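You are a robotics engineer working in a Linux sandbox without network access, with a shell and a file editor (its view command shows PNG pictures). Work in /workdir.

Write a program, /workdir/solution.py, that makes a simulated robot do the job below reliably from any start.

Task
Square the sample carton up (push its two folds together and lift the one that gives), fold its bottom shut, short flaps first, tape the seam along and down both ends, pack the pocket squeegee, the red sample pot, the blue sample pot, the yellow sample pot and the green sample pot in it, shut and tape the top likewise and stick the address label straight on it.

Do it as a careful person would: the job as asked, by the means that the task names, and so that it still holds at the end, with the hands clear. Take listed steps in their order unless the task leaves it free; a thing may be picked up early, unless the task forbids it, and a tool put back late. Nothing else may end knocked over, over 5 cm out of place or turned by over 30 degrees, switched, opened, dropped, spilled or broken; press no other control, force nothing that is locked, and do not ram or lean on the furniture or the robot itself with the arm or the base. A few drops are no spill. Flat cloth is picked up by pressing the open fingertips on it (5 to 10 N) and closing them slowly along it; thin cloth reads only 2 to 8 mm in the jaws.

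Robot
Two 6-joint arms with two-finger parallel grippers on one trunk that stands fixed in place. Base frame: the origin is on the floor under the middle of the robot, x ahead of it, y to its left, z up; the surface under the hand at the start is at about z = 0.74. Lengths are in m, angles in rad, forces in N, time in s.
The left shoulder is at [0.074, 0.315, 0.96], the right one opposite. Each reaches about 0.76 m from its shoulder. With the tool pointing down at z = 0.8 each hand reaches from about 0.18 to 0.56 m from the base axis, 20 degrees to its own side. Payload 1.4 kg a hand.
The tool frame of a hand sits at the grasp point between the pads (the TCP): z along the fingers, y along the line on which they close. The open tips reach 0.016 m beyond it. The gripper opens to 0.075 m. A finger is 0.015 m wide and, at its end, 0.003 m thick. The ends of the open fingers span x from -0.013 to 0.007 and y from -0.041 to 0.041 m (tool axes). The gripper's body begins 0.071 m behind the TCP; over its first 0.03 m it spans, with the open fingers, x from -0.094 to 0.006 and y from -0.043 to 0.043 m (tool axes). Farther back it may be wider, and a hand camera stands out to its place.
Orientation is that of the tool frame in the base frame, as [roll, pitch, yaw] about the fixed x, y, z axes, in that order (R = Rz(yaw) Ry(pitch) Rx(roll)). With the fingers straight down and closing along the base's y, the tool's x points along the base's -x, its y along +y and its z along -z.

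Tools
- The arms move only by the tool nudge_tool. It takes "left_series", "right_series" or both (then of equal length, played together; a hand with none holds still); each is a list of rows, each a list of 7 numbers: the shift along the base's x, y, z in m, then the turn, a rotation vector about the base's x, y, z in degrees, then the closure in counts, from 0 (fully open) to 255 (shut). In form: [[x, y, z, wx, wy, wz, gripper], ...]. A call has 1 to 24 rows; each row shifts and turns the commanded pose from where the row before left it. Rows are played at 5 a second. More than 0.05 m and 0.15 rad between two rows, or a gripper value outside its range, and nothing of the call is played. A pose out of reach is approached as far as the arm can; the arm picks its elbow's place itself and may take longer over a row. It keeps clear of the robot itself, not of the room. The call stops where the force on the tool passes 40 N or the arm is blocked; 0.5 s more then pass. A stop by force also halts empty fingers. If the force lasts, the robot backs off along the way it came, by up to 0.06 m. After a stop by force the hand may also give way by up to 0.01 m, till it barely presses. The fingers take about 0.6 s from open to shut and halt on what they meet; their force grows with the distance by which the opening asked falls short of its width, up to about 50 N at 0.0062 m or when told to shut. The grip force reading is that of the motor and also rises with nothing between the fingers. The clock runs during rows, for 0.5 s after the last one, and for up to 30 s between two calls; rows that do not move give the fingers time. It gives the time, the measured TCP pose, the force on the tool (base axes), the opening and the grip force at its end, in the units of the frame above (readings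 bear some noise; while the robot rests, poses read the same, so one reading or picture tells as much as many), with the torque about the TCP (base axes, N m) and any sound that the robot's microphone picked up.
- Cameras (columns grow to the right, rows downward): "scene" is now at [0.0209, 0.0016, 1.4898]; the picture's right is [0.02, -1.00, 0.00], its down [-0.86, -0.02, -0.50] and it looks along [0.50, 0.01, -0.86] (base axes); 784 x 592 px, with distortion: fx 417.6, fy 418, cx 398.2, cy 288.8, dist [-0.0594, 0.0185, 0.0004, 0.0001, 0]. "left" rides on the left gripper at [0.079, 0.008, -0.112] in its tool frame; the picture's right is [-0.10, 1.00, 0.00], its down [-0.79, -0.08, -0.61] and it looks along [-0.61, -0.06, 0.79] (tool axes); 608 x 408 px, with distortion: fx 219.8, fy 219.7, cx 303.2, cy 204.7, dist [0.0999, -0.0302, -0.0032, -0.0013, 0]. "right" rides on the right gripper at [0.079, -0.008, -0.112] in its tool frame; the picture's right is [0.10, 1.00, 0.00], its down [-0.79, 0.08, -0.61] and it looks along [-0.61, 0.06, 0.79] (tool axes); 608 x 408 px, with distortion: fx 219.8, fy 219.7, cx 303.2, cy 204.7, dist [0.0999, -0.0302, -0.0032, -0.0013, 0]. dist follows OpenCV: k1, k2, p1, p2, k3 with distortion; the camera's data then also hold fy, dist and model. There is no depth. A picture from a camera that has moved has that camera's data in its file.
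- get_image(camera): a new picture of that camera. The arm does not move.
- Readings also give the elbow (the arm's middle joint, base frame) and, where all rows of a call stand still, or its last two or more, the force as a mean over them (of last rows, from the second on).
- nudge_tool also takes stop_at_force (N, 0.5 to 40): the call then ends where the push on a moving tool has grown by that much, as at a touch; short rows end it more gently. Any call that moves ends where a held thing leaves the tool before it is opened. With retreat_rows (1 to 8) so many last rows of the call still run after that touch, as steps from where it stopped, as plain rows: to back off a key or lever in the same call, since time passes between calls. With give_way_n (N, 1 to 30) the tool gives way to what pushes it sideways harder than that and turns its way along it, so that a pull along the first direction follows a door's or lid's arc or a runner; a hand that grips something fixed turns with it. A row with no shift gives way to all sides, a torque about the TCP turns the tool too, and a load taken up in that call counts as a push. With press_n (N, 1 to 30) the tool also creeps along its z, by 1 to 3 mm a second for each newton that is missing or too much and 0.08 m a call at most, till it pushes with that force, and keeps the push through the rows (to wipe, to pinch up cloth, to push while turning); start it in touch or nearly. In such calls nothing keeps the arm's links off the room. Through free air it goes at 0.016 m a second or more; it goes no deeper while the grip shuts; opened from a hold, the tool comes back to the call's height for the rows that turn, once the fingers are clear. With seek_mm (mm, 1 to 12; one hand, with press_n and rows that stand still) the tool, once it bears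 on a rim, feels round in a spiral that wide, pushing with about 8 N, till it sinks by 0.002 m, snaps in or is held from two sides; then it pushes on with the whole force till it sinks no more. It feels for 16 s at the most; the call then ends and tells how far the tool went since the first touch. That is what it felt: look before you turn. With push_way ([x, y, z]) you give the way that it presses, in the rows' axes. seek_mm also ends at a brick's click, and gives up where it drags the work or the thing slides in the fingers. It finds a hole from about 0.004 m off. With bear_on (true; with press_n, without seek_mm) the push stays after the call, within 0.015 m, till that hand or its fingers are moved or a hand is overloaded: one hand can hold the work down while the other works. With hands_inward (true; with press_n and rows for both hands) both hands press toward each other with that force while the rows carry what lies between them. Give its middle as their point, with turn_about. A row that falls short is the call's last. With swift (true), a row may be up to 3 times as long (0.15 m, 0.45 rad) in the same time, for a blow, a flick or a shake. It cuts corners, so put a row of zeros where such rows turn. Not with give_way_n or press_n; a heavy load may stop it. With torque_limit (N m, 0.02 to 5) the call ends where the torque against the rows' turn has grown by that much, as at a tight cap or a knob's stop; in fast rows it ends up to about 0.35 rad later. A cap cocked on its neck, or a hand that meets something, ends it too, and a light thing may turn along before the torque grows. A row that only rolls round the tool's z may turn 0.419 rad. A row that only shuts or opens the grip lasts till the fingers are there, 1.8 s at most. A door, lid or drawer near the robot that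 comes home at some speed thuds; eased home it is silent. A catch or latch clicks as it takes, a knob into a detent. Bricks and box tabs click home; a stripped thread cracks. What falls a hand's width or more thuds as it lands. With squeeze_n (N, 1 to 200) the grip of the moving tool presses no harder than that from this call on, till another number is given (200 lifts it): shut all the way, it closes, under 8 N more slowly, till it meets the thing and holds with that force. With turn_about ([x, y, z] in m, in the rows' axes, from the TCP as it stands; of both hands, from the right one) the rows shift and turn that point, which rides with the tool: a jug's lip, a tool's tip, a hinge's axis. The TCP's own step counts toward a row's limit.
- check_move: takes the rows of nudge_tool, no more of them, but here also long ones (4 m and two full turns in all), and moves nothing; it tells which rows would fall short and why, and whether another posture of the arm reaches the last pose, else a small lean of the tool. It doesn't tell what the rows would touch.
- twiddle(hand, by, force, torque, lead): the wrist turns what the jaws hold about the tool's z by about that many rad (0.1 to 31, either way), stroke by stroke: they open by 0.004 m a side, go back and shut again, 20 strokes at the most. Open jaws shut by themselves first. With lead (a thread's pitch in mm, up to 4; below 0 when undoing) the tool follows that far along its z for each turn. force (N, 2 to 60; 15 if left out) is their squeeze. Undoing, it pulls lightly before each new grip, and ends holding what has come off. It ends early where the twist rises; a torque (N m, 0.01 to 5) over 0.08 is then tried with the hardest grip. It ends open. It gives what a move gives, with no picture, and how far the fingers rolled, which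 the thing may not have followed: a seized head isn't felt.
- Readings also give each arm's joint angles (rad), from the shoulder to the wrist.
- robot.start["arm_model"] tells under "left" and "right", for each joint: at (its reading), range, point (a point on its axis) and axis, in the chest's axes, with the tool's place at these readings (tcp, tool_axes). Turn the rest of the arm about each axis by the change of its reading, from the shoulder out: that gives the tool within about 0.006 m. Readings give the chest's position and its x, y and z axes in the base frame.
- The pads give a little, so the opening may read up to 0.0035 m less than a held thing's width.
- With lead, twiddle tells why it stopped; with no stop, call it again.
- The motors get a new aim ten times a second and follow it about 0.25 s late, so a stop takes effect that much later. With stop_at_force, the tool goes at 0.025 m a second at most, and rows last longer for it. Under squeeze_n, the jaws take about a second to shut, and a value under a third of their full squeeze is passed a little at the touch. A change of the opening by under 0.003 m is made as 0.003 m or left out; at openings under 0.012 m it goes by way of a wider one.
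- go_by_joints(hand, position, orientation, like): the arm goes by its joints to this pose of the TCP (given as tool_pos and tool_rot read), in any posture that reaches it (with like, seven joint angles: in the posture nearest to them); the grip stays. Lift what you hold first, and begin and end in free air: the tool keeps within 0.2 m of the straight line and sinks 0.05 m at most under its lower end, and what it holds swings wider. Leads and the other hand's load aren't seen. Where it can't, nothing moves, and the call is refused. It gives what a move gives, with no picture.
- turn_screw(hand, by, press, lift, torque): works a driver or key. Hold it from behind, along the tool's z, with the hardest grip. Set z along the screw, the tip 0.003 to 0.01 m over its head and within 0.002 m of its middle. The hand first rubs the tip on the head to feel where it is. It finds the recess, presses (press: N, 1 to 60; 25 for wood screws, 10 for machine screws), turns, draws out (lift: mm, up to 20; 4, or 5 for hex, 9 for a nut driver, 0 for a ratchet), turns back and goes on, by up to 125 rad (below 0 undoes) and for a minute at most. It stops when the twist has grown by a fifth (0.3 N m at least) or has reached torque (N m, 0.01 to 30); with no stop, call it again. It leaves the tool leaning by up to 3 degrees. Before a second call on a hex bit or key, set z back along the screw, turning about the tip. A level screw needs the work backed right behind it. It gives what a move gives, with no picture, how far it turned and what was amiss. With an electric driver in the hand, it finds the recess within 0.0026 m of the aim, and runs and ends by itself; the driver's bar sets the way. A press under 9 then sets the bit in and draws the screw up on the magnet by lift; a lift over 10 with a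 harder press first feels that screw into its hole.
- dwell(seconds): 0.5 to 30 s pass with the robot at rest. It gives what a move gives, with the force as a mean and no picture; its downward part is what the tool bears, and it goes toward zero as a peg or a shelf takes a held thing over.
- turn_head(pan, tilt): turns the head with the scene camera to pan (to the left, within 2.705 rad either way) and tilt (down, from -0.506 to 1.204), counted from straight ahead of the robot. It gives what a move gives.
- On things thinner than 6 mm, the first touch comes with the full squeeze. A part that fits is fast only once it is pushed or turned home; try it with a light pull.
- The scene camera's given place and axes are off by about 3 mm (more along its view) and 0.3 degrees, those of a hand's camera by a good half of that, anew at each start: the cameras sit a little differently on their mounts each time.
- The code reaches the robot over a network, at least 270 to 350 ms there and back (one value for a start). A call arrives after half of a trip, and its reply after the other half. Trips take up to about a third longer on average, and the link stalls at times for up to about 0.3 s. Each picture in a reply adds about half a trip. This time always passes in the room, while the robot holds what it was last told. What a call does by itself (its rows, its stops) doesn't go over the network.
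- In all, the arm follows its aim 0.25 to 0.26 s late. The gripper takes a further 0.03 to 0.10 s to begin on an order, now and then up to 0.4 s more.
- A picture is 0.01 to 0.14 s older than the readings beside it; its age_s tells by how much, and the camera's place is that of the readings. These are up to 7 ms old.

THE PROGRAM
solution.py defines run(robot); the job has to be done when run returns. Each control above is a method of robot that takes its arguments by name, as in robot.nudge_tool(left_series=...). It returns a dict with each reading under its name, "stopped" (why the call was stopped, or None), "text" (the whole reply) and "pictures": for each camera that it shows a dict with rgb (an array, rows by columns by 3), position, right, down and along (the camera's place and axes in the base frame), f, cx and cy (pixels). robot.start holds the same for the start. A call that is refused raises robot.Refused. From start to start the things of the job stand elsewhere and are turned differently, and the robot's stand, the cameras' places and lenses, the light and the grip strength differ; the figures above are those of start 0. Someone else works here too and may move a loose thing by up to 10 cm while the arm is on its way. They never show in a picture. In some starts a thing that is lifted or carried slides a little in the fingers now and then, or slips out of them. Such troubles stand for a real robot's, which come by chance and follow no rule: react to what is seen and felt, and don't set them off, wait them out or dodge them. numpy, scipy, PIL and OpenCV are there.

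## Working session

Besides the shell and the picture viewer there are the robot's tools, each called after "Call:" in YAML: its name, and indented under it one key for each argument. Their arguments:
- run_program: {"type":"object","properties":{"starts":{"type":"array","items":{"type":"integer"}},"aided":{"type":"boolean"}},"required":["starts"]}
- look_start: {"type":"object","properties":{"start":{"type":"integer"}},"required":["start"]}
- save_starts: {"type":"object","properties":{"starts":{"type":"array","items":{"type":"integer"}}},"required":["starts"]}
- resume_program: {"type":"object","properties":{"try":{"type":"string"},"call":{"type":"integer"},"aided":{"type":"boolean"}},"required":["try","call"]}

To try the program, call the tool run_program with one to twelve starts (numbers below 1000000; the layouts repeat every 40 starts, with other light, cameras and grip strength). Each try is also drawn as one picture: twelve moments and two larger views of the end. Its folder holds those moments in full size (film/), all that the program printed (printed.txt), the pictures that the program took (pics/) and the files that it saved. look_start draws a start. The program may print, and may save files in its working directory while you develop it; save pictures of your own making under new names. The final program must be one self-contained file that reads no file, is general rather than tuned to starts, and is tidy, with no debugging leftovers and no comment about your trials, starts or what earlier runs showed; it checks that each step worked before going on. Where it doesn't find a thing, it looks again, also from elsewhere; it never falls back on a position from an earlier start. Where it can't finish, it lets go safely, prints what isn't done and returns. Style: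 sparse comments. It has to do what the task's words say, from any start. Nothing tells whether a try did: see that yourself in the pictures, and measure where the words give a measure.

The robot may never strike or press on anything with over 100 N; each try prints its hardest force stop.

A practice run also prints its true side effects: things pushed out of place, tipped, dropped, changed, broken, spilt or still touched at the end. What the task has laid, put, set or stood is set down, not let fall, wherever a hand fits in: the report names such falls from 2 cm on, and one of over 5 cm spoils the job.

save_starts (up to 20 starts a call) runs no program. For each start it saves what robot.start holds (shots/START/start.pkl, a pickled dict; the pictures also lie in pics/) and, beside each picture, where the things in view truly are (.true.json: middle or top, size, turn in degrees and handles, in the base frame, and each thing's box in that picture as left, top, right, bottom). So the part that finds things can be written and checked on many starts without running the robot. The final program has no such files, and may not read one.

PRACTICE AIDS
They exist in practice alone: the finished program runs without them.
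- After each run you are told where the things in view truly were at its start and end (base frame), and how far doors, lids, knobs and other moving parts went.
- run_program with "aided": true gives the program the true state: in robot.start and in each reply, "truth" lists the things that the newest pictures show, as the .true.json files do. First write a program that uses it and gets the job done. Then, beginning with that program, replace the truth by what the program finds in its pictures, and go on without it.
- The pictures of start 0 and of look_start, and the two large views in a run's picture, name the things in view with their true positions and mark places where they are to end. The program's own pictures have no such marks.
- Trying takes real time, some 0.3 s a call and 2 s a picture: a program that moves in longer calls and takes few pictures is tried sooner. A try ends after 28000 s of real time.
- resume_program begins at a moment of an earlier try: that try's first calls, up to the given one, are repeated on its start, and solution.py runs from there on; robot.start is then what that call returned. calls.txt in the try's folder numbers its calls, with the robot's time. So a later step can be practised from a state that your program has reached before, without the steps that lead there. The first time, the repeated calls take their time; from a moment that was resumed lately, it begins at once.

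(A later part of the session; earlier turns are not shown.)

View /workdir/pics/a.png

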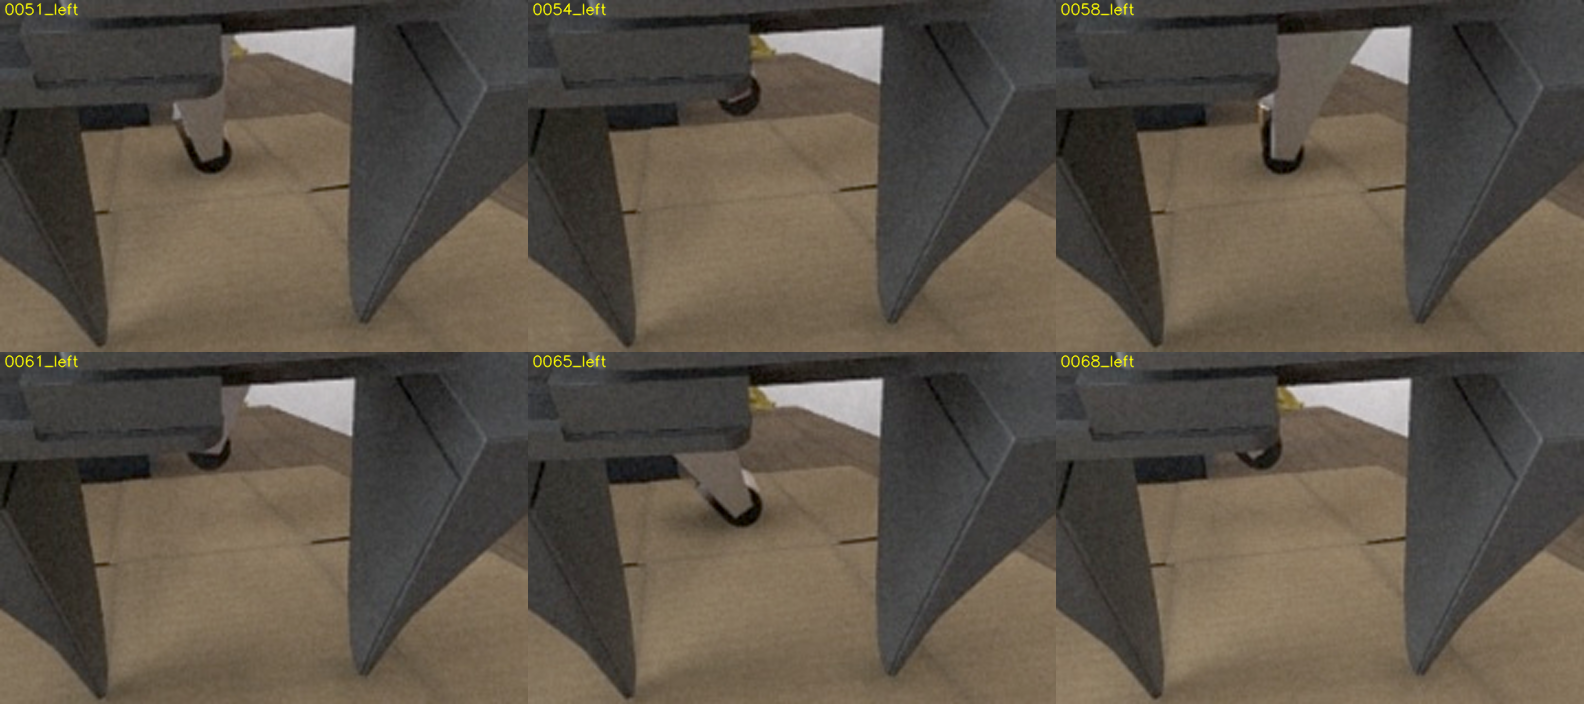

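```bash
cd /workdir; ls dev runs
```

```text
dev:
arms.py
build.sh
cal1.pkl
cal1.py
cal2.py
cam.py
core0.py
dbg.py
dv.py
e1.py
e10.py
e11.py
e12.py
e13.py
e2.py
e3.py
e4.py
e5.py
e6.py
e7.py
e8.py
e9.py
kin.py
mont.py
see.py
t1.py
t2.py
t3.py

runs:
002_start1
004_start2
005_start1
005_start16
005_start5
006_start16
006_start5
007_start16
008_start16
009_start16
010_start16
011_start16
012_start16
013_start16
014_start16
015_start16
016_start16
017_start16
018_start16
019_start16
020_start16
021_start16
```

```bash
cd /workdir/dev; cat kin.py cam.py arms.py
```

```text
import numpy as np
import cv2
from scipy.ndimage import map_coordinates
from scipy.optimize import least_squares
from scipy.spatial.transform import Rotation

PI = np.pi
X, Y, Z = np.eye(3)
SIDE = {'left': 1.0, 'right': -1.0}
DOWN = np.diag([-1.0, 1.0, -1.0])
Q_MIN = np.array([-2.583, -1.536, 0.035, -1.536, 0.035, -2.059])
Q_MAX = np.array([3.019, 2.059, 3.054, 1.536, 3.107, 2.059])
WRIST_TO_TCP = np.array([0.044, 0.0, 0.1663])
SHOULDER_Z = 0.96


def vec(*a):
    return np.array(a, float)


def unit(v):
    v = np.asarray(v, float)
    return v / (np.linalg.norm(v) + 1e-12)


def rot(axis, deg):
    return Rotation.from_rotvec(unit(axis) * np.radians(deg)).as_matrix()


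def expm(w):
    return Rotation.from_rotvec(w).as_matrix()


def logm(R):
    return Rotation.from_matrix(R).as_rotvec()


def frame(z, x):
    """Tool axes with the fingers along z and the camera's side towards x."""
    z = unit(z)
    x = unit(np.asarray(x, float) - z * np.dot(x, z))
    return np.column_stack([x, np.cross(z, x), z])


def _rx(a):
    c, s = np.cos(a), np.sin(a)
    return np.array([[1, 0, 0], [0, c, -s], [0, s, c]])


def _ry(a):
    c, s = np.cos(a), np.sin(a)
    return np.array([[c, 0, s], [0, 1, 0], [-s, 0, c]])


def _rz(a):
    c, s = np.cos(a), np.sin(a)
    return np.array([[c, -s, 0], [s, c, 0], [0, 0, 1]])


def chain(hand, q):
    """TCP, tool axes, and a point and the axis of every joint."""
    s = SIDE[hand]
    p1 = vec(0.06, 0.3 * s, SHOULDER_Z)
    R1 = _rz(-s * q[0])
    p2 = p1 + R1 @ vec(0.02, 0, 0)
    R2 = R1 @ _ry(q[1])
    p3 = p2 + R2 @ vec(0, 0, 0.264)
    R3 = R2 @ _ry(q[2] - PI / 2)
    p4 = p3 + R3 @ vec(0.245, 0, 0.06)
    R4 = R3 @ _ry(q[3] - PI / 2)
    p5 = p4 + R4 @ vec(0, 0, -0.074)
    R5 = R4 @ _rx(s * (q[4] - PI / 2))
    R = R5 @ _rz(s * q[5]) @ DOWN
    points = np.array([p1, p2, p3, p4, p5, p5])
    axes = np.array([-s * Z, R1[:, 1], R1[:, 1], R1[:, 1], s * R4[:, 0], s * R5[:, 2]])
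    return p5 + R @ WRIST_TO_TCP, R, points, axes


def ik(hand, p, R):
    """Joint angles for a pose and their least margin to the limits (below 0: out of reach)."""
    s = SIDE[hand]
    w = p - R @ WRIST_TO_TCP - vec(0.06, 0.3 * s, SHOULDER_Z)
    a1 = np.arctan2(w[1], w[0])
    M = _rz(-a1) @ R @ DOWN
    a5 = -np.arcsin(np.clip(M[1, 2], -1, 1))
    pitch = np.arctan2(M[0, 2], M[2, 2])
    a6 = np.arctan2(M[1, 0], M[1, 1])
    r = np.hypot(w[0], w[1]) - 0.02 + 0.074 * np.sin(pitch)
    h = w[2] + 0.074 * np.cos(pitch)
    upper, fore, bend = 0.264, np.hypot(0.245, 0.06), np.arctan2(0.245, 0.06)
    d = np.hypot(r, h)
    c = np.clip((d * d - upper ** 2 - fore ** 2) / (2 * upper * fore), -1, 1)
    e = np.arccos(c)
    q2 = np.arctan2(r, h) - np.arctan2(fore * np.sin(e), upper + fore * c)
    q3 = e - bend + PI / 2
    q = vec(-s * a1, q2, q3, pitch - q2 - q3 + PI, s * a5 + PI / 2, s * a6)
    margin = min(np.min(q - Q_MIN), np.min(Q_MAX - q), (upper + fore - d) * 10)
    return q, margin


class View:
    """A picture with its camera. R's columns are the picture's right, down and along."""

    def __init__(self, pic):
        self.rgb = np.ascontiguousarray(pic['rgb'])
        self.p = np.array(pic['position'], float)
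        u, _, vt = np.linalg.svd(np.column_stack([pic['right'], pic['down'], pic['along']]))
        self.R = u @ vt
        self.K = np.array([[pic['f'], 0, pic['cx']], [0, pic.get('fy', pic['f']), pic['cy']], [0, 0, 1.0]])
        self.dist = np.array(pic.get('dist', np.zeros(5)), float)
        self.h, self.w = self.rgb.shape[:2]

    def project(self, pts):
        c = (np.asarray(pts, float) - self.p) @ self.R
        depth = np.maximum(c[..., 2], 1e-3)
        x, y = c[..., 0] / depth, c[..., 1] / depth
        k1, k2, p1, p2, k3 = self.dist
        r2 = np.minimum(x * x + y * y, 3.0)
        s = 1 + r2 * (k1 + r2 * (k2 + r2 * k3))
        u = x * s + 2 * p1 * x * y + p2 * (r2 + 2 * x * x)
        v = y * s + p1 * (r2 + 2 * y * y) + 2 * p2 * x * y
        return np.stack([self.K[0, 0] * u + self.K[0, 2], self.K[1, 1] * v + self.K[1, 2]], -1)

    def rays(self, px):
        px = np.asarray(px, float)
        n = cv2.undistortPointsIter(px.reshape(-1, 1, 2), self.K, self.dist, None, None, (3, 30, 1e-6)).reshape(-1, 2)
        return (np.c_[n, np.ones(len(n))] @ self.R.T).reshape(px.shape[:-1] + (3,))

    def on_plane(self, px, z):
        d = self.rays(px)
        return self.p + d * ((z - self.p[2]) / d[..., 2:3])

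    def sample(self, pts, img=None):
        px = self.project(pts).astype(np.float32)
        return cv2.remap(self.rgb if img is None else img, px[..., 0], px[..., 1], cv2.INTER_LINEAR)


class Trouble(Exception):
    """A step that could not be done."""


def pressing(pose, force=(0, 0, 0), point=None):
    """A pose together with the force that the hand is to exert there at a point."""
    p, R = pose[:2]
    force = np.asarray(force, float)
    return p, R, np.r_[force, np.cross((p if point is None else point) - p, force)]


def blend(a, b, t):
    return a[0] + t * (b[0] - a[0]), expm(t * logm(b[1] @ a[1].T)) @ a[1], a[2] + t * (b[2] - a[2])


def shifted(pose, d):
    return (pose[0] + d, *pose[1:])


class Calibration:
    """How an arm truly stands: joint zeros, shift and turn of its foot, shift and turn of its camera."""
    SIGMA = np.r_[np.radians([0.6, 0.6, 1.0, 4.0, 3.0, 1.0]), [0.012] * 3, np.radians([0.4, 0.7, 0.3]),
                  [0.0017] * 3, np.radians([0.2] * 3)]

    def __init__(self, hand, x=None):
        self.hand = hand
        self.x = np.zeros(18) if x is None else x
        self.foot = vec(0.06, 0.3 * SIDE[hand], 0.92)
        self.tilt = expm(self.x[9:12])

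    def true(self, p, R):
        p, R = chain(self.hand, ik(self.hand, p, R)[0] + self.x[:6])[:2]
        return self.foot + self.tilt @ (p - self.foot) + self.x[6:9], self.tilt @ R

    def joints(self, p, R):
        q, margin = ik(self.hand, self.foot + self.tilt.T @ (p - self.x[6:9] - self.foot), self.tilt.T @ R)
        q = q - self.x[:6]
        return q, min(np.min(q - Q_MIN), np.min(Q_MAX - q), 1.0 if margin > 0 else q[2] - 0.3)

    def read(self, p, R):
        return chain(self.hand, self.joints(p, R)[0])[:2]

    def camera(self, reading, place, axes):
        p, R = self.true(*reading)
        to_true = R @ reading[1].T
        return p + to_true @ (place - reading[0]) + R @ self.x[12:15], R @ expm(self.x[15:18]) @ R.T @ to_true @ axes


class Body:
    """The two arms and the cameras, in true coordinates. Forces are made by bending the soft joints."""
    STIFFNESS = vec(80, 80, 70, 10, 11, 10)

    def __init__(self, robot):
        self.robot = robot
        self.last = robot.start
        self.cal = {h: Calibration(h) for h in SIDE}
        self.grip = {h: 0.0 for h in SIDE}
        self.load = {h: (0.0, np.zeros(3)) for h in SIDE}
        self.head = np.zeros(6)
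        self.sent, self.goal, self.trim = {}, {}, {}
        for h in SIDE:
            self.rebase(h)

    def rebase(self, h):
        self.sent[h], self.goal[h], self.trim[h] = self.reading(h), pressing(self.pose(h)), np.zeros(6)

    def call(self, name, **args):
        reply = getattr(self.robot, name)(**args)
        if 'left_tool_pos' in reply:
            self.last = reply
        return reply

    def reading(self, h):
        return np.array(self.last[h + '_tool_pos']), Rotation.from_euler('xyz', self.last[h + '_tool_rot']).as_matrix()

    def pose(self, h):
        return self.cal[h].true(*self.reading(h))

    def aim(self, h):
        return self.goal[h][:2]

    def width(self, h):
        return self.last[h + '_gripper_width']

    def force(self, h):
        return np.array(self.last.get(h + '_mean force', self.last[h + '_force']))

    def margin(self, h, pose):
        return self.cal[h].joints(*pose[:2])[1]

    def look(self, camera='scene'):
        view = View(self.call('get_image', camera=camera)['pictures'][camera])
        view.name = camera
        view.given = view.p, view.R
        view.hands = {h: (*self.pose(h), self.width(h)) for h in SIDE}
        if camera == 'scene':
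            view.p, view.R = view.p + view.R @ self.head[:3], view.R @ expm(self.head[3:])
        else:
            view.reading = self.reading(camera)
            view.p, view.R = self.cal[camera].camera(view.reading, *view.given)
        return view

    def command(self, h, pose):
        """The pose to ask for, so that the arm gets to this one under its load and its push."""
        q = self.cal[h].joints(*pose[:2])[0]
        p, R, points, axes = chain(h, q)
        weight, centre = self.load[h]
        force, moment = pose[2][:3] + weight * Z, pose[2][3:] + np.cross(R @ centre, weight * Z)
        q = q + (axes * (np.cross(p - points, force) + moment)).sum(1) / self.STIFFNESS + self.trim[h]
        return chain(h, np.clip(q, Q_MIN + vec(0.06, 0.06, 0.27, 0.06, 0.06, 0.06), Q_MAX - 0.06))[:2]

    def move(self, left=None, right=None, step=0.04, turn=0.12, rest=0, **options):
        """Takes each hand through its poses; lists of equal length are played in step."""
        ways = {h: w if isinstance(w, list) else [w] for h, w in (('left', left), ('right', right)) if w is not None}
        legs = max(len(w) for w in ways.values())
        ways = {h: [self.goal[h]] + [s if len(s) > 2 else pressing(s) for s in w + [w[-1]] * (legs - len(w))]
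                for h, w in ways.items()}
        stations = {h: [] for h in ways}
        for i in range(legs):
            n = 1
            for h, w in ways.items():
                (p0, R0), (p1, R1) = (stations[h] or [self.sent[h]])[-1], self.command(h, w[i + 1])
                n = max(n, int(np.ceil(max(np.linalg.norm(p1 - p0) / step, np.linalg.norm(logm(R1 @ R0.T)) / turn) - 0.01)))
            for h, w in ways.items():
                stations[h] += [self.command(h, blend(w[i], w[i + 1], (k + 1) / n)) for k in range(n)]
        for h, w in ways.items():
            stations[h] += [stations[h][-1]] * rest
            self.goal[h] = w[-1]
        return self.play(stations, **options)

    def play(self, stations, **options):
        total = len(next(iter(stations.values())))
        size = int(np.ceil(total / np.ceil(total / 24)))
        for first in range(0, total, size):
            series = {}
            for h, way in stations.items():
                rows, (p, R) = [], self.sent[h]
                for p1, R1 in way[first:first + size]:
                    d, w = p1 - p, logm(R1 @ R.T)
                    cut = min(1.0, 0.049 / (np.linalg.norm(d) + 1e-9), 0.148 / (np.linalg.norm(w) + 1e-9))
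                    rows.append([round(float(v), 6) for v in (*(d * cut), *np.degrees(w * cut), self.grip[h])])
                    p, R = p + d * cut, expm(w * cut) @ R
                series[h + '_series'] = rows
                self.sent[h] = p, R
            reply = self.call('nudge_tool', **series, **options)
            short = [h for h in stations if reply['stopped'] or f'{h} hand out of reach' in reply['text']]
            for h in short:
                self.rebase(h)
            if short:
                return False
        return True

    def settle(self, *hands, tries=2, within=0.0015):
        """Trims the command until the readings meet the goal; for hands that touch nothing."""
        for _ in range(tries):
            off = {}
            for h in hands:
                (p, R), (p1, R1) = self.aim(h), self.pose(h)
                if np.linalg.norm(p - p1) > within or np.linalg.norm(logm(R @ R1.T)) > 10 * within:
                    error = self.cal[h].joints(p, R)[0] - self.cal[h].joints(p1, R1)[0]
                    self.trim[h] = self.trim[h] + np.clip(error, -0.5 / self.STIFFNESS - 0.01, 0.5 / self.STIFFNESS + 0.01)
                    off[h] = self.goal[h]
            if not off:
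                return
            self.move(**off)

    def jaws(self, rows=4, left=None, right=None, **options):
        """Sets the openings, in m."""
        hands = {h: w for h, w in (('left', left), ('right', right)) if w is not None}
        for h, w in hands.items():
            self.grip[h] = float(np.clip(round(255 * (1 - w / 0.075)), 0, 255))
        return self.play({h: [self.sent[h]] * rows for h in hands}, **options)
```

```bash
cd /workdir/dev; cat see.py dbg.py build.sh
```

```text
TABLE = 0.74
PARK = {h: (vec(0.27, 0.52 * SIDE[h], 0.99), rot(Z, 35 * SIDE[h]) @ rot(Y, -25) @ DOWN) for h in SIDE}


def box_corners(lo, hi):
    return np.array([[x, y, z] for x in (lo[0], hi[0]) for y in (lo[1], hi[1]) for z in (lo[2], hi[2])])


def hand_hulls(width):
    """Convex pieces that cover a hand, in tool axes."""
    w = width / 2
    hulls = [box_corners((-0.094, -0.05, -0.11), (0.008, 0.05, -0.069))]
    for s in (-1, 1):
        hulls.append(np.r_[box_corners((-0.013, s * w, 0.016), (0.007, s * (w + 0.004), 0.016)),
                           box_corners((-0.06, s * w, -0.085), (0.008, s * (w + 0.034), -0.06))])
    return hulls


def robot_mask(view, hands=None):
    """Where the robot may stand in front of the table."""
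    mask = np.zeros((view.h, view.w), np.uint8)
    ball = box_corners((-1, -1, -1), (1, 1, 1)) * 0.6
    ball = np.r_[ball, np.eye(3), -np.eye(3)]
    solids = [box_corners((-0.1, -0.42, 0.85), (0.165, 0.42, 0.895))]
    for h, (p, R, width) in view.hands.items():
        if hands is not None and h not in hands:
            continue
        solids += [p + c @ R.T for c in hand_hulls(width)]
        if h != view.name:
            P = chain(h, ik(h, p, R)[0])[2]
            links = [(P[0], P[1], 0.055), (P[1], P[2], 0.055), (P[2], P[3], 0.055), (P[3], P[4], 0.055),
                     (P[4], p + R @ vec(-0.044, 0, -0.1), 0.04),
                     (p + R @ vec(-0.02, 0, -0.13), p + R @ vec(0.085, 0, -0.122), 0.028)]
            solids += [np.r_[a + r * ball, b + r * ball] for a, b, r in links]
    for pts in solids:
        i, j = np.triu_indices(len(pts), 1)
        pts = np.concatenate([pts[i] + t * (pts[j] - pts[i]) for t in np.linspace(0, 1, 7)])
        c = (pts - view.p) @ view.R
        pts = pts[c[:, 2] > 0.45 * np.linalg.norm(c, axis=1)]
        if len(pts) > 2:
            cv2.fillConvexPoly(mask, cv2.convexHull(view.project(pts).astype(np.int32)), 1)
    mask = cv2.dilate(mask, np.ones((7, 7), np.uint8))
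    mask[:3] = mask[-3:] = 1
    mask[:, :3] = mask[:, -3:] = 1
    return mask


def brightness(view):
    return cv2.GaussianBlur(np.log(view.rgb.astype(np.float32).mean(2) + 20), (0, 0), 0.8)


def along_edges(edges, spacing):
    points, tangents = [], []
    for a, b in edges:
        n = max(2, int(np.linalg.norm(b - a) / spacing))
        points += [a + t * (b - a) for t in (np.arange(n) + 0.5) / n]
        tangents += [unit(b - a)] * n
    return np.array(points), np.array(tangents)


def flat_outline():
    """Outline of the flat carton about the middle of its lower long wall, anticlockwise."""
    a, b = 0.122, 0.126
    lines = [(-0.1, -a, 0.042, -a), (0.049, -b, 0.25, -b), (0.25, b, 0.049, b), (0.042, a, -0.1, a),
             (0.2505, -b, 0.2505, -0.055), (0.2545, -0.045, 0.2545, 0.045), (0.2505, 0.055, 0.2505, b),
             (-0.1005, a, -0.1005, 0.052), (-0.1045, 0.045, -0.1045, -0.045), (-0.1005, -0.052, -0.1005, -a)]

    def point(u, v):
        return vec(u, v, min(0.013, 0.0075 + (u + 0.105) * 0.035))
    return along_edges([(point(*l[:2]), point(*l[2:])) for l in lines], 0.008)


def on_table(x):
    return vec(x[0], x[1], TABLE), _rz(x[2])


def bright_edges(view, light, mask, points, inward, reach):
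    """For each model point the strongest rise in brightness nearby, across its edge."""
    px = view.project(points)
    t = view.project(points + 0.002 * np.cross(inward, Z)) - px
    normal = np.c_[-t[:, 1], t[:, 0]] / (np.linalg.norm(t, axis=1)[:, None] + 1e-9)
    normal *= np.sign((normal * (view.project(points + 0.002 * inward) - px)).sum(1))[:, None]
    s = np.arange(-reach, reach + 0.1, 0.25)
    line = px[:, None] + normal[:, None] * s[None, :, None]
    where = [line[..., 1], line[..., 0]]
    hidden = map_coordinates(mask, where, order=0, cval=1) > 0
    rise = np.gradient(map_coordinates(light, where, order=1, mode='nearest'), axis=1) * 4 * ~hidden
    k = rise.argmax(1)
    seen = ~hidden[:, len(s) // 2] & ((points - view.p) @ view.R[:, 2] > 0.03)
    return line[np.arange(len(px)), k], normal, seen & (rise.max(1) > 0.03) & (k > 0) & (k < len(s) - 1), seen


def find_flat(view):
    """Place and turn of the flat carton in a picture from the head, and how well it fits (0 to 1)."""
    points, tangents = flat_outline()
    inward = np.cross(Z, tangents)
    light, mask, cell = brightness(view), robot_mask(view), 0.003
    xs, ys = np.arange(-0.05, 0.95, cell), np.arange(-0.7, 0.7, cell)
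    grid = np.stack([*np.meshgrid(xs, ys, indexing='ij'), np.full((len(xs), len(ys)), TABLE + 0.012)], -1)
    top = cv2.GaussianBlur(view.sample(grid, light), (0, 0), 1.0)
    free = view.sample(grid, 1.0 - mask.astype(np.float32)) > 0.99
    gx, gy = [g * free for g in np.gradient(top)]
    i0, i1, j0, j1 = 85, 235, 120, 345
    best = (-1e9,)
    for yaw in np.radians(np.arange(-150, -29, 1.5)):
        R = _rz(yaw)
        score = np.zeros((i1 - i0, j1 - j0), np.float32)
        for (di, dj), n in zip(np.round((points[::2] @ R.T)[:, :2] / cell).astype(int).clip(-85, 95), inward[::2] @ R.T):
            part = np.s_[i0 + di:i1 + di, j0 + dj:j1 + dj]
            score += np.clip(gx[part] * n[0] + gy[part] * n[1], -0.02, 0.06)
        i, j = np.unravel_index(score.argmax(), score.shape)
        best = max(best, (score[i, j], xs[i0 + i], ys[j0 + j], yaw))
    x = np.array(best[1:])
    for reach in (4, 3, 2):
        o, R = on_table(x)
        target, normal, ok, seen = bright_edges(view, light, mask, o + points @ R.T, inward @ R.T, reach)

        def error(x):
            o, R = on_table(x)
            return ((view.project(o + points[ok] @ R.T) - target[ok]) * normal[ok]).sum(1)
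        if ok.sum() < 20:
            return x, 0.0
        x = least_squares(error, x, loss='cauchy', f_scale=0.7).x
    return x, (abs(error(x)) < 1.5).sum() / len(points)


def survey_poses(body, h, flat, count, seed):
    """Varied postures from which the hand's camera sees most of the flat carton."""
    o, R = on_table(flat)
    middle = o + R @ vec(0.075, 0, 0.01)
    rng, found = np.random.default_rng(seed), []
    for _ in range(3000):
        R = rot(Z, -SIDE[h] * rng.uniform(-20, 120)) @ rot(X, rng.uniform(-40, 40)) @ rot(Y, rng.uniform(-40, 25)) @ DOWN
        eye = middle - R @ unit(vec(-0.22, 0, 1)) * rng.uniform(0.29, 0.36)
        p = eye - R @ vec(0.079, 0, -0.112)
        q, margin = body.cal[h].joints(p, R)
        if margin > 0.25 and 0.88 < p[2] < 1.02 and eye[2] > 0.97 and 0.24 < p[0] < middle[0] + 0.04:
            found.append((q, (p, R)))
    chosen = [min(found, key=lambda f: np.linalg.norm(f[0][3:] - vec(1.0, PI / 2, 0)))]
    while len(chosen) < count:
        chosen.append(max(found, key=lambda f: min(np.linalg.norm(f[0] - c[0]) for c in chosen)))
    way = chosen[:1]
    rest = chosen[1:]
    while rest:
        way.append(rest.pop(int(np.argmin([np.linalg.norm(c[0] - way[-1][0]) for c in rest]))))
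    return [pose for _, pose in way]


class Survey:
    """Fits both arms and the head's camera to pictures of the flat carton."""

    def __init__(self, body, view, flat):
        self.body, self.shots = body, []
        self.points, tangents = flat_outline()
        self.inward = np.cross(Z, tangents)
        self.x = np.r_[flat, np.zeros(42)]
        self.sigma = np.r_[1.0, 1.0, 1.0, 0.003, 0.003, 0.005, np.radians([0.25] * 3), Calibration.SIGMA, Calibration.SIGMA]
        self.prior = self.x.copy()
        self.add(view)

    @staticmethod
    def part(h):
        return np.s_[9:27] if h == 'left' else np.s_[27:45]

    def place(self, view, x):
        if view.name == 'scene':
            p, R = view.given
            view.p, view.R = p + R @ x[3:6], R @ expm(x[6:9])
        else:
            view.p, view.R = Calibration(view.name, x[self.part(view.name)]).camera(view.reading, *view.given)

    def error(self, shot, x):
        view, target, normal, ok = shot
        self.place(view, x)
        o, R = on_table(x)
        return ((view.project(o + self.points[ok] @ R.T) - target[ok]) * normal[ok]).sum(1)

    def solve(self, shots, free, scale):
        def full(y):
            x = self.x.copy()
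            x[free] = y
            return x

        def errors(y):
            x = full(y)
            e = np.concatenate([self.error(s, x) for s in shots]) / scale
            return np.r_[0.5 * np.sign(e) * np.sqrt(np.log1p(e * e)), ((x - self.prior) / self.sigma)[free]]
        return full(least_squares(errors, self.x[free], x_scale=self.sigma[free].clip(0, 0.05), max_nfev=12).x)

    def match(self, view, light, mask, x, reach):
        self.place(view, x)
        o, R = on_table(x)
        *found, seen = bright_edges(view, light, mask, o + self.points @ R.T, self.inward @ R.T, reach)
        return (view, *found), seen.sum()

    def add(self, view):
        light, mask = brightness(view), robot_mask(view)
        if view.name == 'scene':
            self.shots.append(self.match(view, light, mask, self.x, 3)[0])
            return True
        known = [s for s in self.shots if s[0].name == view.name]
        free, before, best = self.part(view.name), self.x, (0.6, None, None)
        for reaches in ((8, 5, 3, 2), (28, 18, 12, 8, 5, 3, 2), (16, 12, 8, 5, 3, 2)):
            self.x = before
            for reach in reaches:
                shot, seen = self.match(view, light, mask, self.x, reach)
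                self.x = self.solve(known + [shot], free, max(1.0, reach / 4))
            share = (abs(self.error(shot, self.x)) < 1.5).sum() / max(seen, 60)
            if share > best[0]:
                best = share, self.x, shot
            if share > 0.9:
                break
        self.x = before
        if best[1] is None:
            return False
        self.x = best[1]
        self.shots.append(best[2])
        self.apply()
        return True

    def apply(self):
        for h in SIDE:
            self.body.cal[h] = Calibration(h, self.x[self.part(h)].copy())
            self.body.goal[h] = pressing(self.body.cal[h].true(*self.body.sent[h]))
        self.body.head = self.x[3:9].copy()

    def finish(self):
        self.x = self.solve(self.shots, np.s_[:], 1.0)
        self.apply()
        return self.x[:3].copy()


def swing(body, **goals):
    """Moves through free air, evenly in the joints."""
    ways = {}
    for h, goal in goals.items():
        q0, q1 = (body.cal[h].joints(*pose[:2])[0] for pose in (body.aim(h), goal))
        body.trim[h] = np.zeros(6)
        ways[h] = q0, q1
    n = max(int(np.ceil(np.abs(q1 - q0).max() / 0.095)) for q0, q1 in ways.values()) + 1
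    return body.move(**{h: [body.cal[h].true(*chain(h, q0 + (q1 - q0) * (k + 1) / n)[:2]) for k in range(n)]
                        for h, (q0, q1) in ways.items()}, step=0.049, turn=0.148)


def calibrate(body):
    swing(body, **PARK)
    body.call('turn_head', pan=-0.1, tilt=1.0)
    view = body.look()
    flat, fit = find_flat(view)
    if fit < 0.5:
        raise Trouble('the flat carton was not found')
    survey = Survey(body, view, flat)
    for h in SIDE:
        good = 0
        for pose in survey_poses(body, h, flat, 6, 0):
            swing(body, **{h: pose})
            good += survey.add(body.look(h))
        swing(body, **{h: PARK[h]})
        if good < 3:
            raise Trouble(f'the {h} hand could not be checked against the carton')
    return survey.finish()


import pickle, time, os, sys, traceback
np.set_printoptions(precision=4, suppress=True, linewidth=200)
LOG = open('log.txt', 'w')


def log(*a):
    print(*a, file=LOG, flush=True)


class Counted:
    def __init__(self, robot, n=0):
        self._r, self.n, self.start, self.Refused = robot, n, robot.start, robot.Refused
        self.truth = {t['name']: t for t in robot.start.get('truth') or []}
        self.fresh = []
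        self.pics = 0

    def __getattr__(self, name):
        f = getattr(self._r, name)

        def g(**kw):
            r = f(**kw)
            self.n += 1
            if r.get('truth'):
                self.fresh = [t['name'] for t in r['truth']]
                self.truth.update({t['name']: t for t in r['truth']})
            if name != 'get_image':
                extra = [l for l in r['text'].split('\n') if not l.startswith(('time_s', 'left_', 'right_', 'chest', 'head pan', 'left joints', 'right joints'))]
                if r.get('stopped') or extra:
                    log(f'  #{self.n} {name}', [e[:160] for e in extra if not e.startswith('stops so far')] or '')
            return r
        return g


_look = Body.look


def _dbg_look(self, camera='scene'):
    v = _look(self, camera)
    n = self.robot.n
    v.n = n
    v.truth = {k: self.robot.truth[k] for k in self.robot.fresh}
    os.makedirs('v', exist_ok=True)
    pickle.dump(v.__dict__, open(f'v/{n:04d}_{camera}.pkl', 'wb'))
    cv2.imwrite(f'v/{n:04d}_{camera}.jpg', v.rgb[..., ::-1] if camera == 'scene' else v.rgb[::-1, ::-1, ::-1], [1, 95])
    return v


Body.look = _dbg_look


RAW = []


def tell(b, tag='', hands=('left', 'right')):
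    RAW.append((b.robot.n, tag, dict(b.sent), {k: v for k, v in b.last.items() if k not in ('pictures', 'truth', 'text')}))
    pickle.dump(RAW, open('raw.pkl', 'wb'))
    s = f'#{b.robot.n} t={b.last["time_s"]} {tag}'
    for h in hands:
        (p, R), (p0, R0) = b.pose(h), b.aim(h)
        s += f' | {h[0]} {(p * 1000).round()} lag {((p - p0) * 1000).round()} {np.degrees(logm(R @ R0.T)).round(1)} F {b.force(h).round()} w {b.width(h) * 1000:.1f}'
    log(s)


def angles(b):
    T = b.robot.truth
    log('   ', ' '.join(''.join(w[0] for w in k[14:].split()).replace('f', 'F', 1 if 'front' in k else 0).rstrip('f') + f"={T[k]['now']:g}" for k in sorted(b.robot.fresh) if 'now' in T[k]),
        *[(k[-6:], T[k]['centre'], T[k]['yaw'], T[k]['tilt']) for k in b.robot.fresh if k in ('sample carton', 'red tape gun')])


def keep(b, tag, **more):
    d = {k: v for k, v in b.__dict__.items() if k not in ('robot', 'cal')}
    d['last'] = {k: v for k, v in b.last.items() if k != 'pictures'}
    pickle.dump((d, {h: c.x for h, c in b.cal.items()}, b.robot.n, b.robot.truth, more), open(f'state_{tag}.pkl', 'wb'))
    log(f'KEEP {tag} at call {b.robot.n} t={b.last["time_s"]}')


def restore(robot, run, tag):
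    d, cal, n, truth, more = pickle.load(open(f'/workdir/runs/{run}/state_{tag}.pkl', 'rb'))
    b = Body.__new__(Body)
    b.__dict__.update(d)
    b.robot = Counted(robot, n)
    b.robot.truth = truth
    b.cal = {h: Calibration(h, x) for h, x in cal.items()}
    if not hasattr(b, 'goal'):
        b.goal = {h: pressing(b.cal[h].true(*b.sent[h])) for h in SIDE}
        b.trim = {h: np.zeros(6) for h in SIDE}
        b.load = {h: (0.0, np.zeros(3)) for h in SIDE}
    return b, more


def eye_pose(b, h, target, eye, axis=(-0.3, 0, 1)):
    """Hand pose whose camera stands at eye and sees target; the roll with the best margin."""
    a, d, best = unit(axis), unit(target - eye), None
    R0 = Rotation.align_vectors([d], [a])[0].as_matrix()
    for r in range(0, 360, 10):
        R = rot(d, r) @ R0
        pose = eye - R @ vec(0.079, 0, -0.112), R
        m = min(b.margin(h, pose), 0.5) + pose[0][2] * 0.5
        if best is None or m > best[0]:
            best = m, pose
    log('eye pose margin', round(b.margin(h, best[1]), 2), best[1][0])
    return best[1]


def resume_raw(robot, run, tag, raw_run, n, **grip):
    b, m = restore(robot, run, tag)
    b.robot.n = n
    b.last = robot.start
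    b.sent = [r for r in pickle.load(open(f'/workdir/runs/{raw_run}/raw.pkl', 'rb')) if r[0] <= n][-1][2]
    b.grip.update(grip)
    return b, m


def carton_truth(b):
    """Front wall's frame from the newest picture."""
    T = b.robot.truth
    c = T['sample carton inside'] if 'sample carton inside' in b.robot.fresh else None
    if 'sample carton' in b.robot.fresh:
        c = T['sample carton']
        return vec(*c['centre'][:2], TABLE), rot(Z, c['yaw'])
    C = rot(Z, c['yaw'])
    return vec(*c['top'][:2], TABLE) + 0.0445 * C[:, 1], C


def wall_angle(b):
    T = b.robot.truth
    for k in b.robot.fresh:
        if k.endswith(('left wall', 'right wall')): return T[k]['now']
    return 180 - T['sample carton back wall']['now']
#!/bin/bash
# build.sh exp.py : development build
cd /workdir/dev; cat kin.py cam.py arms.py see.py $(cat parts.txt 2>/dev/null) dbg.py "$@" > ../solution.py; python3 -m py_compile ../solution.py
```

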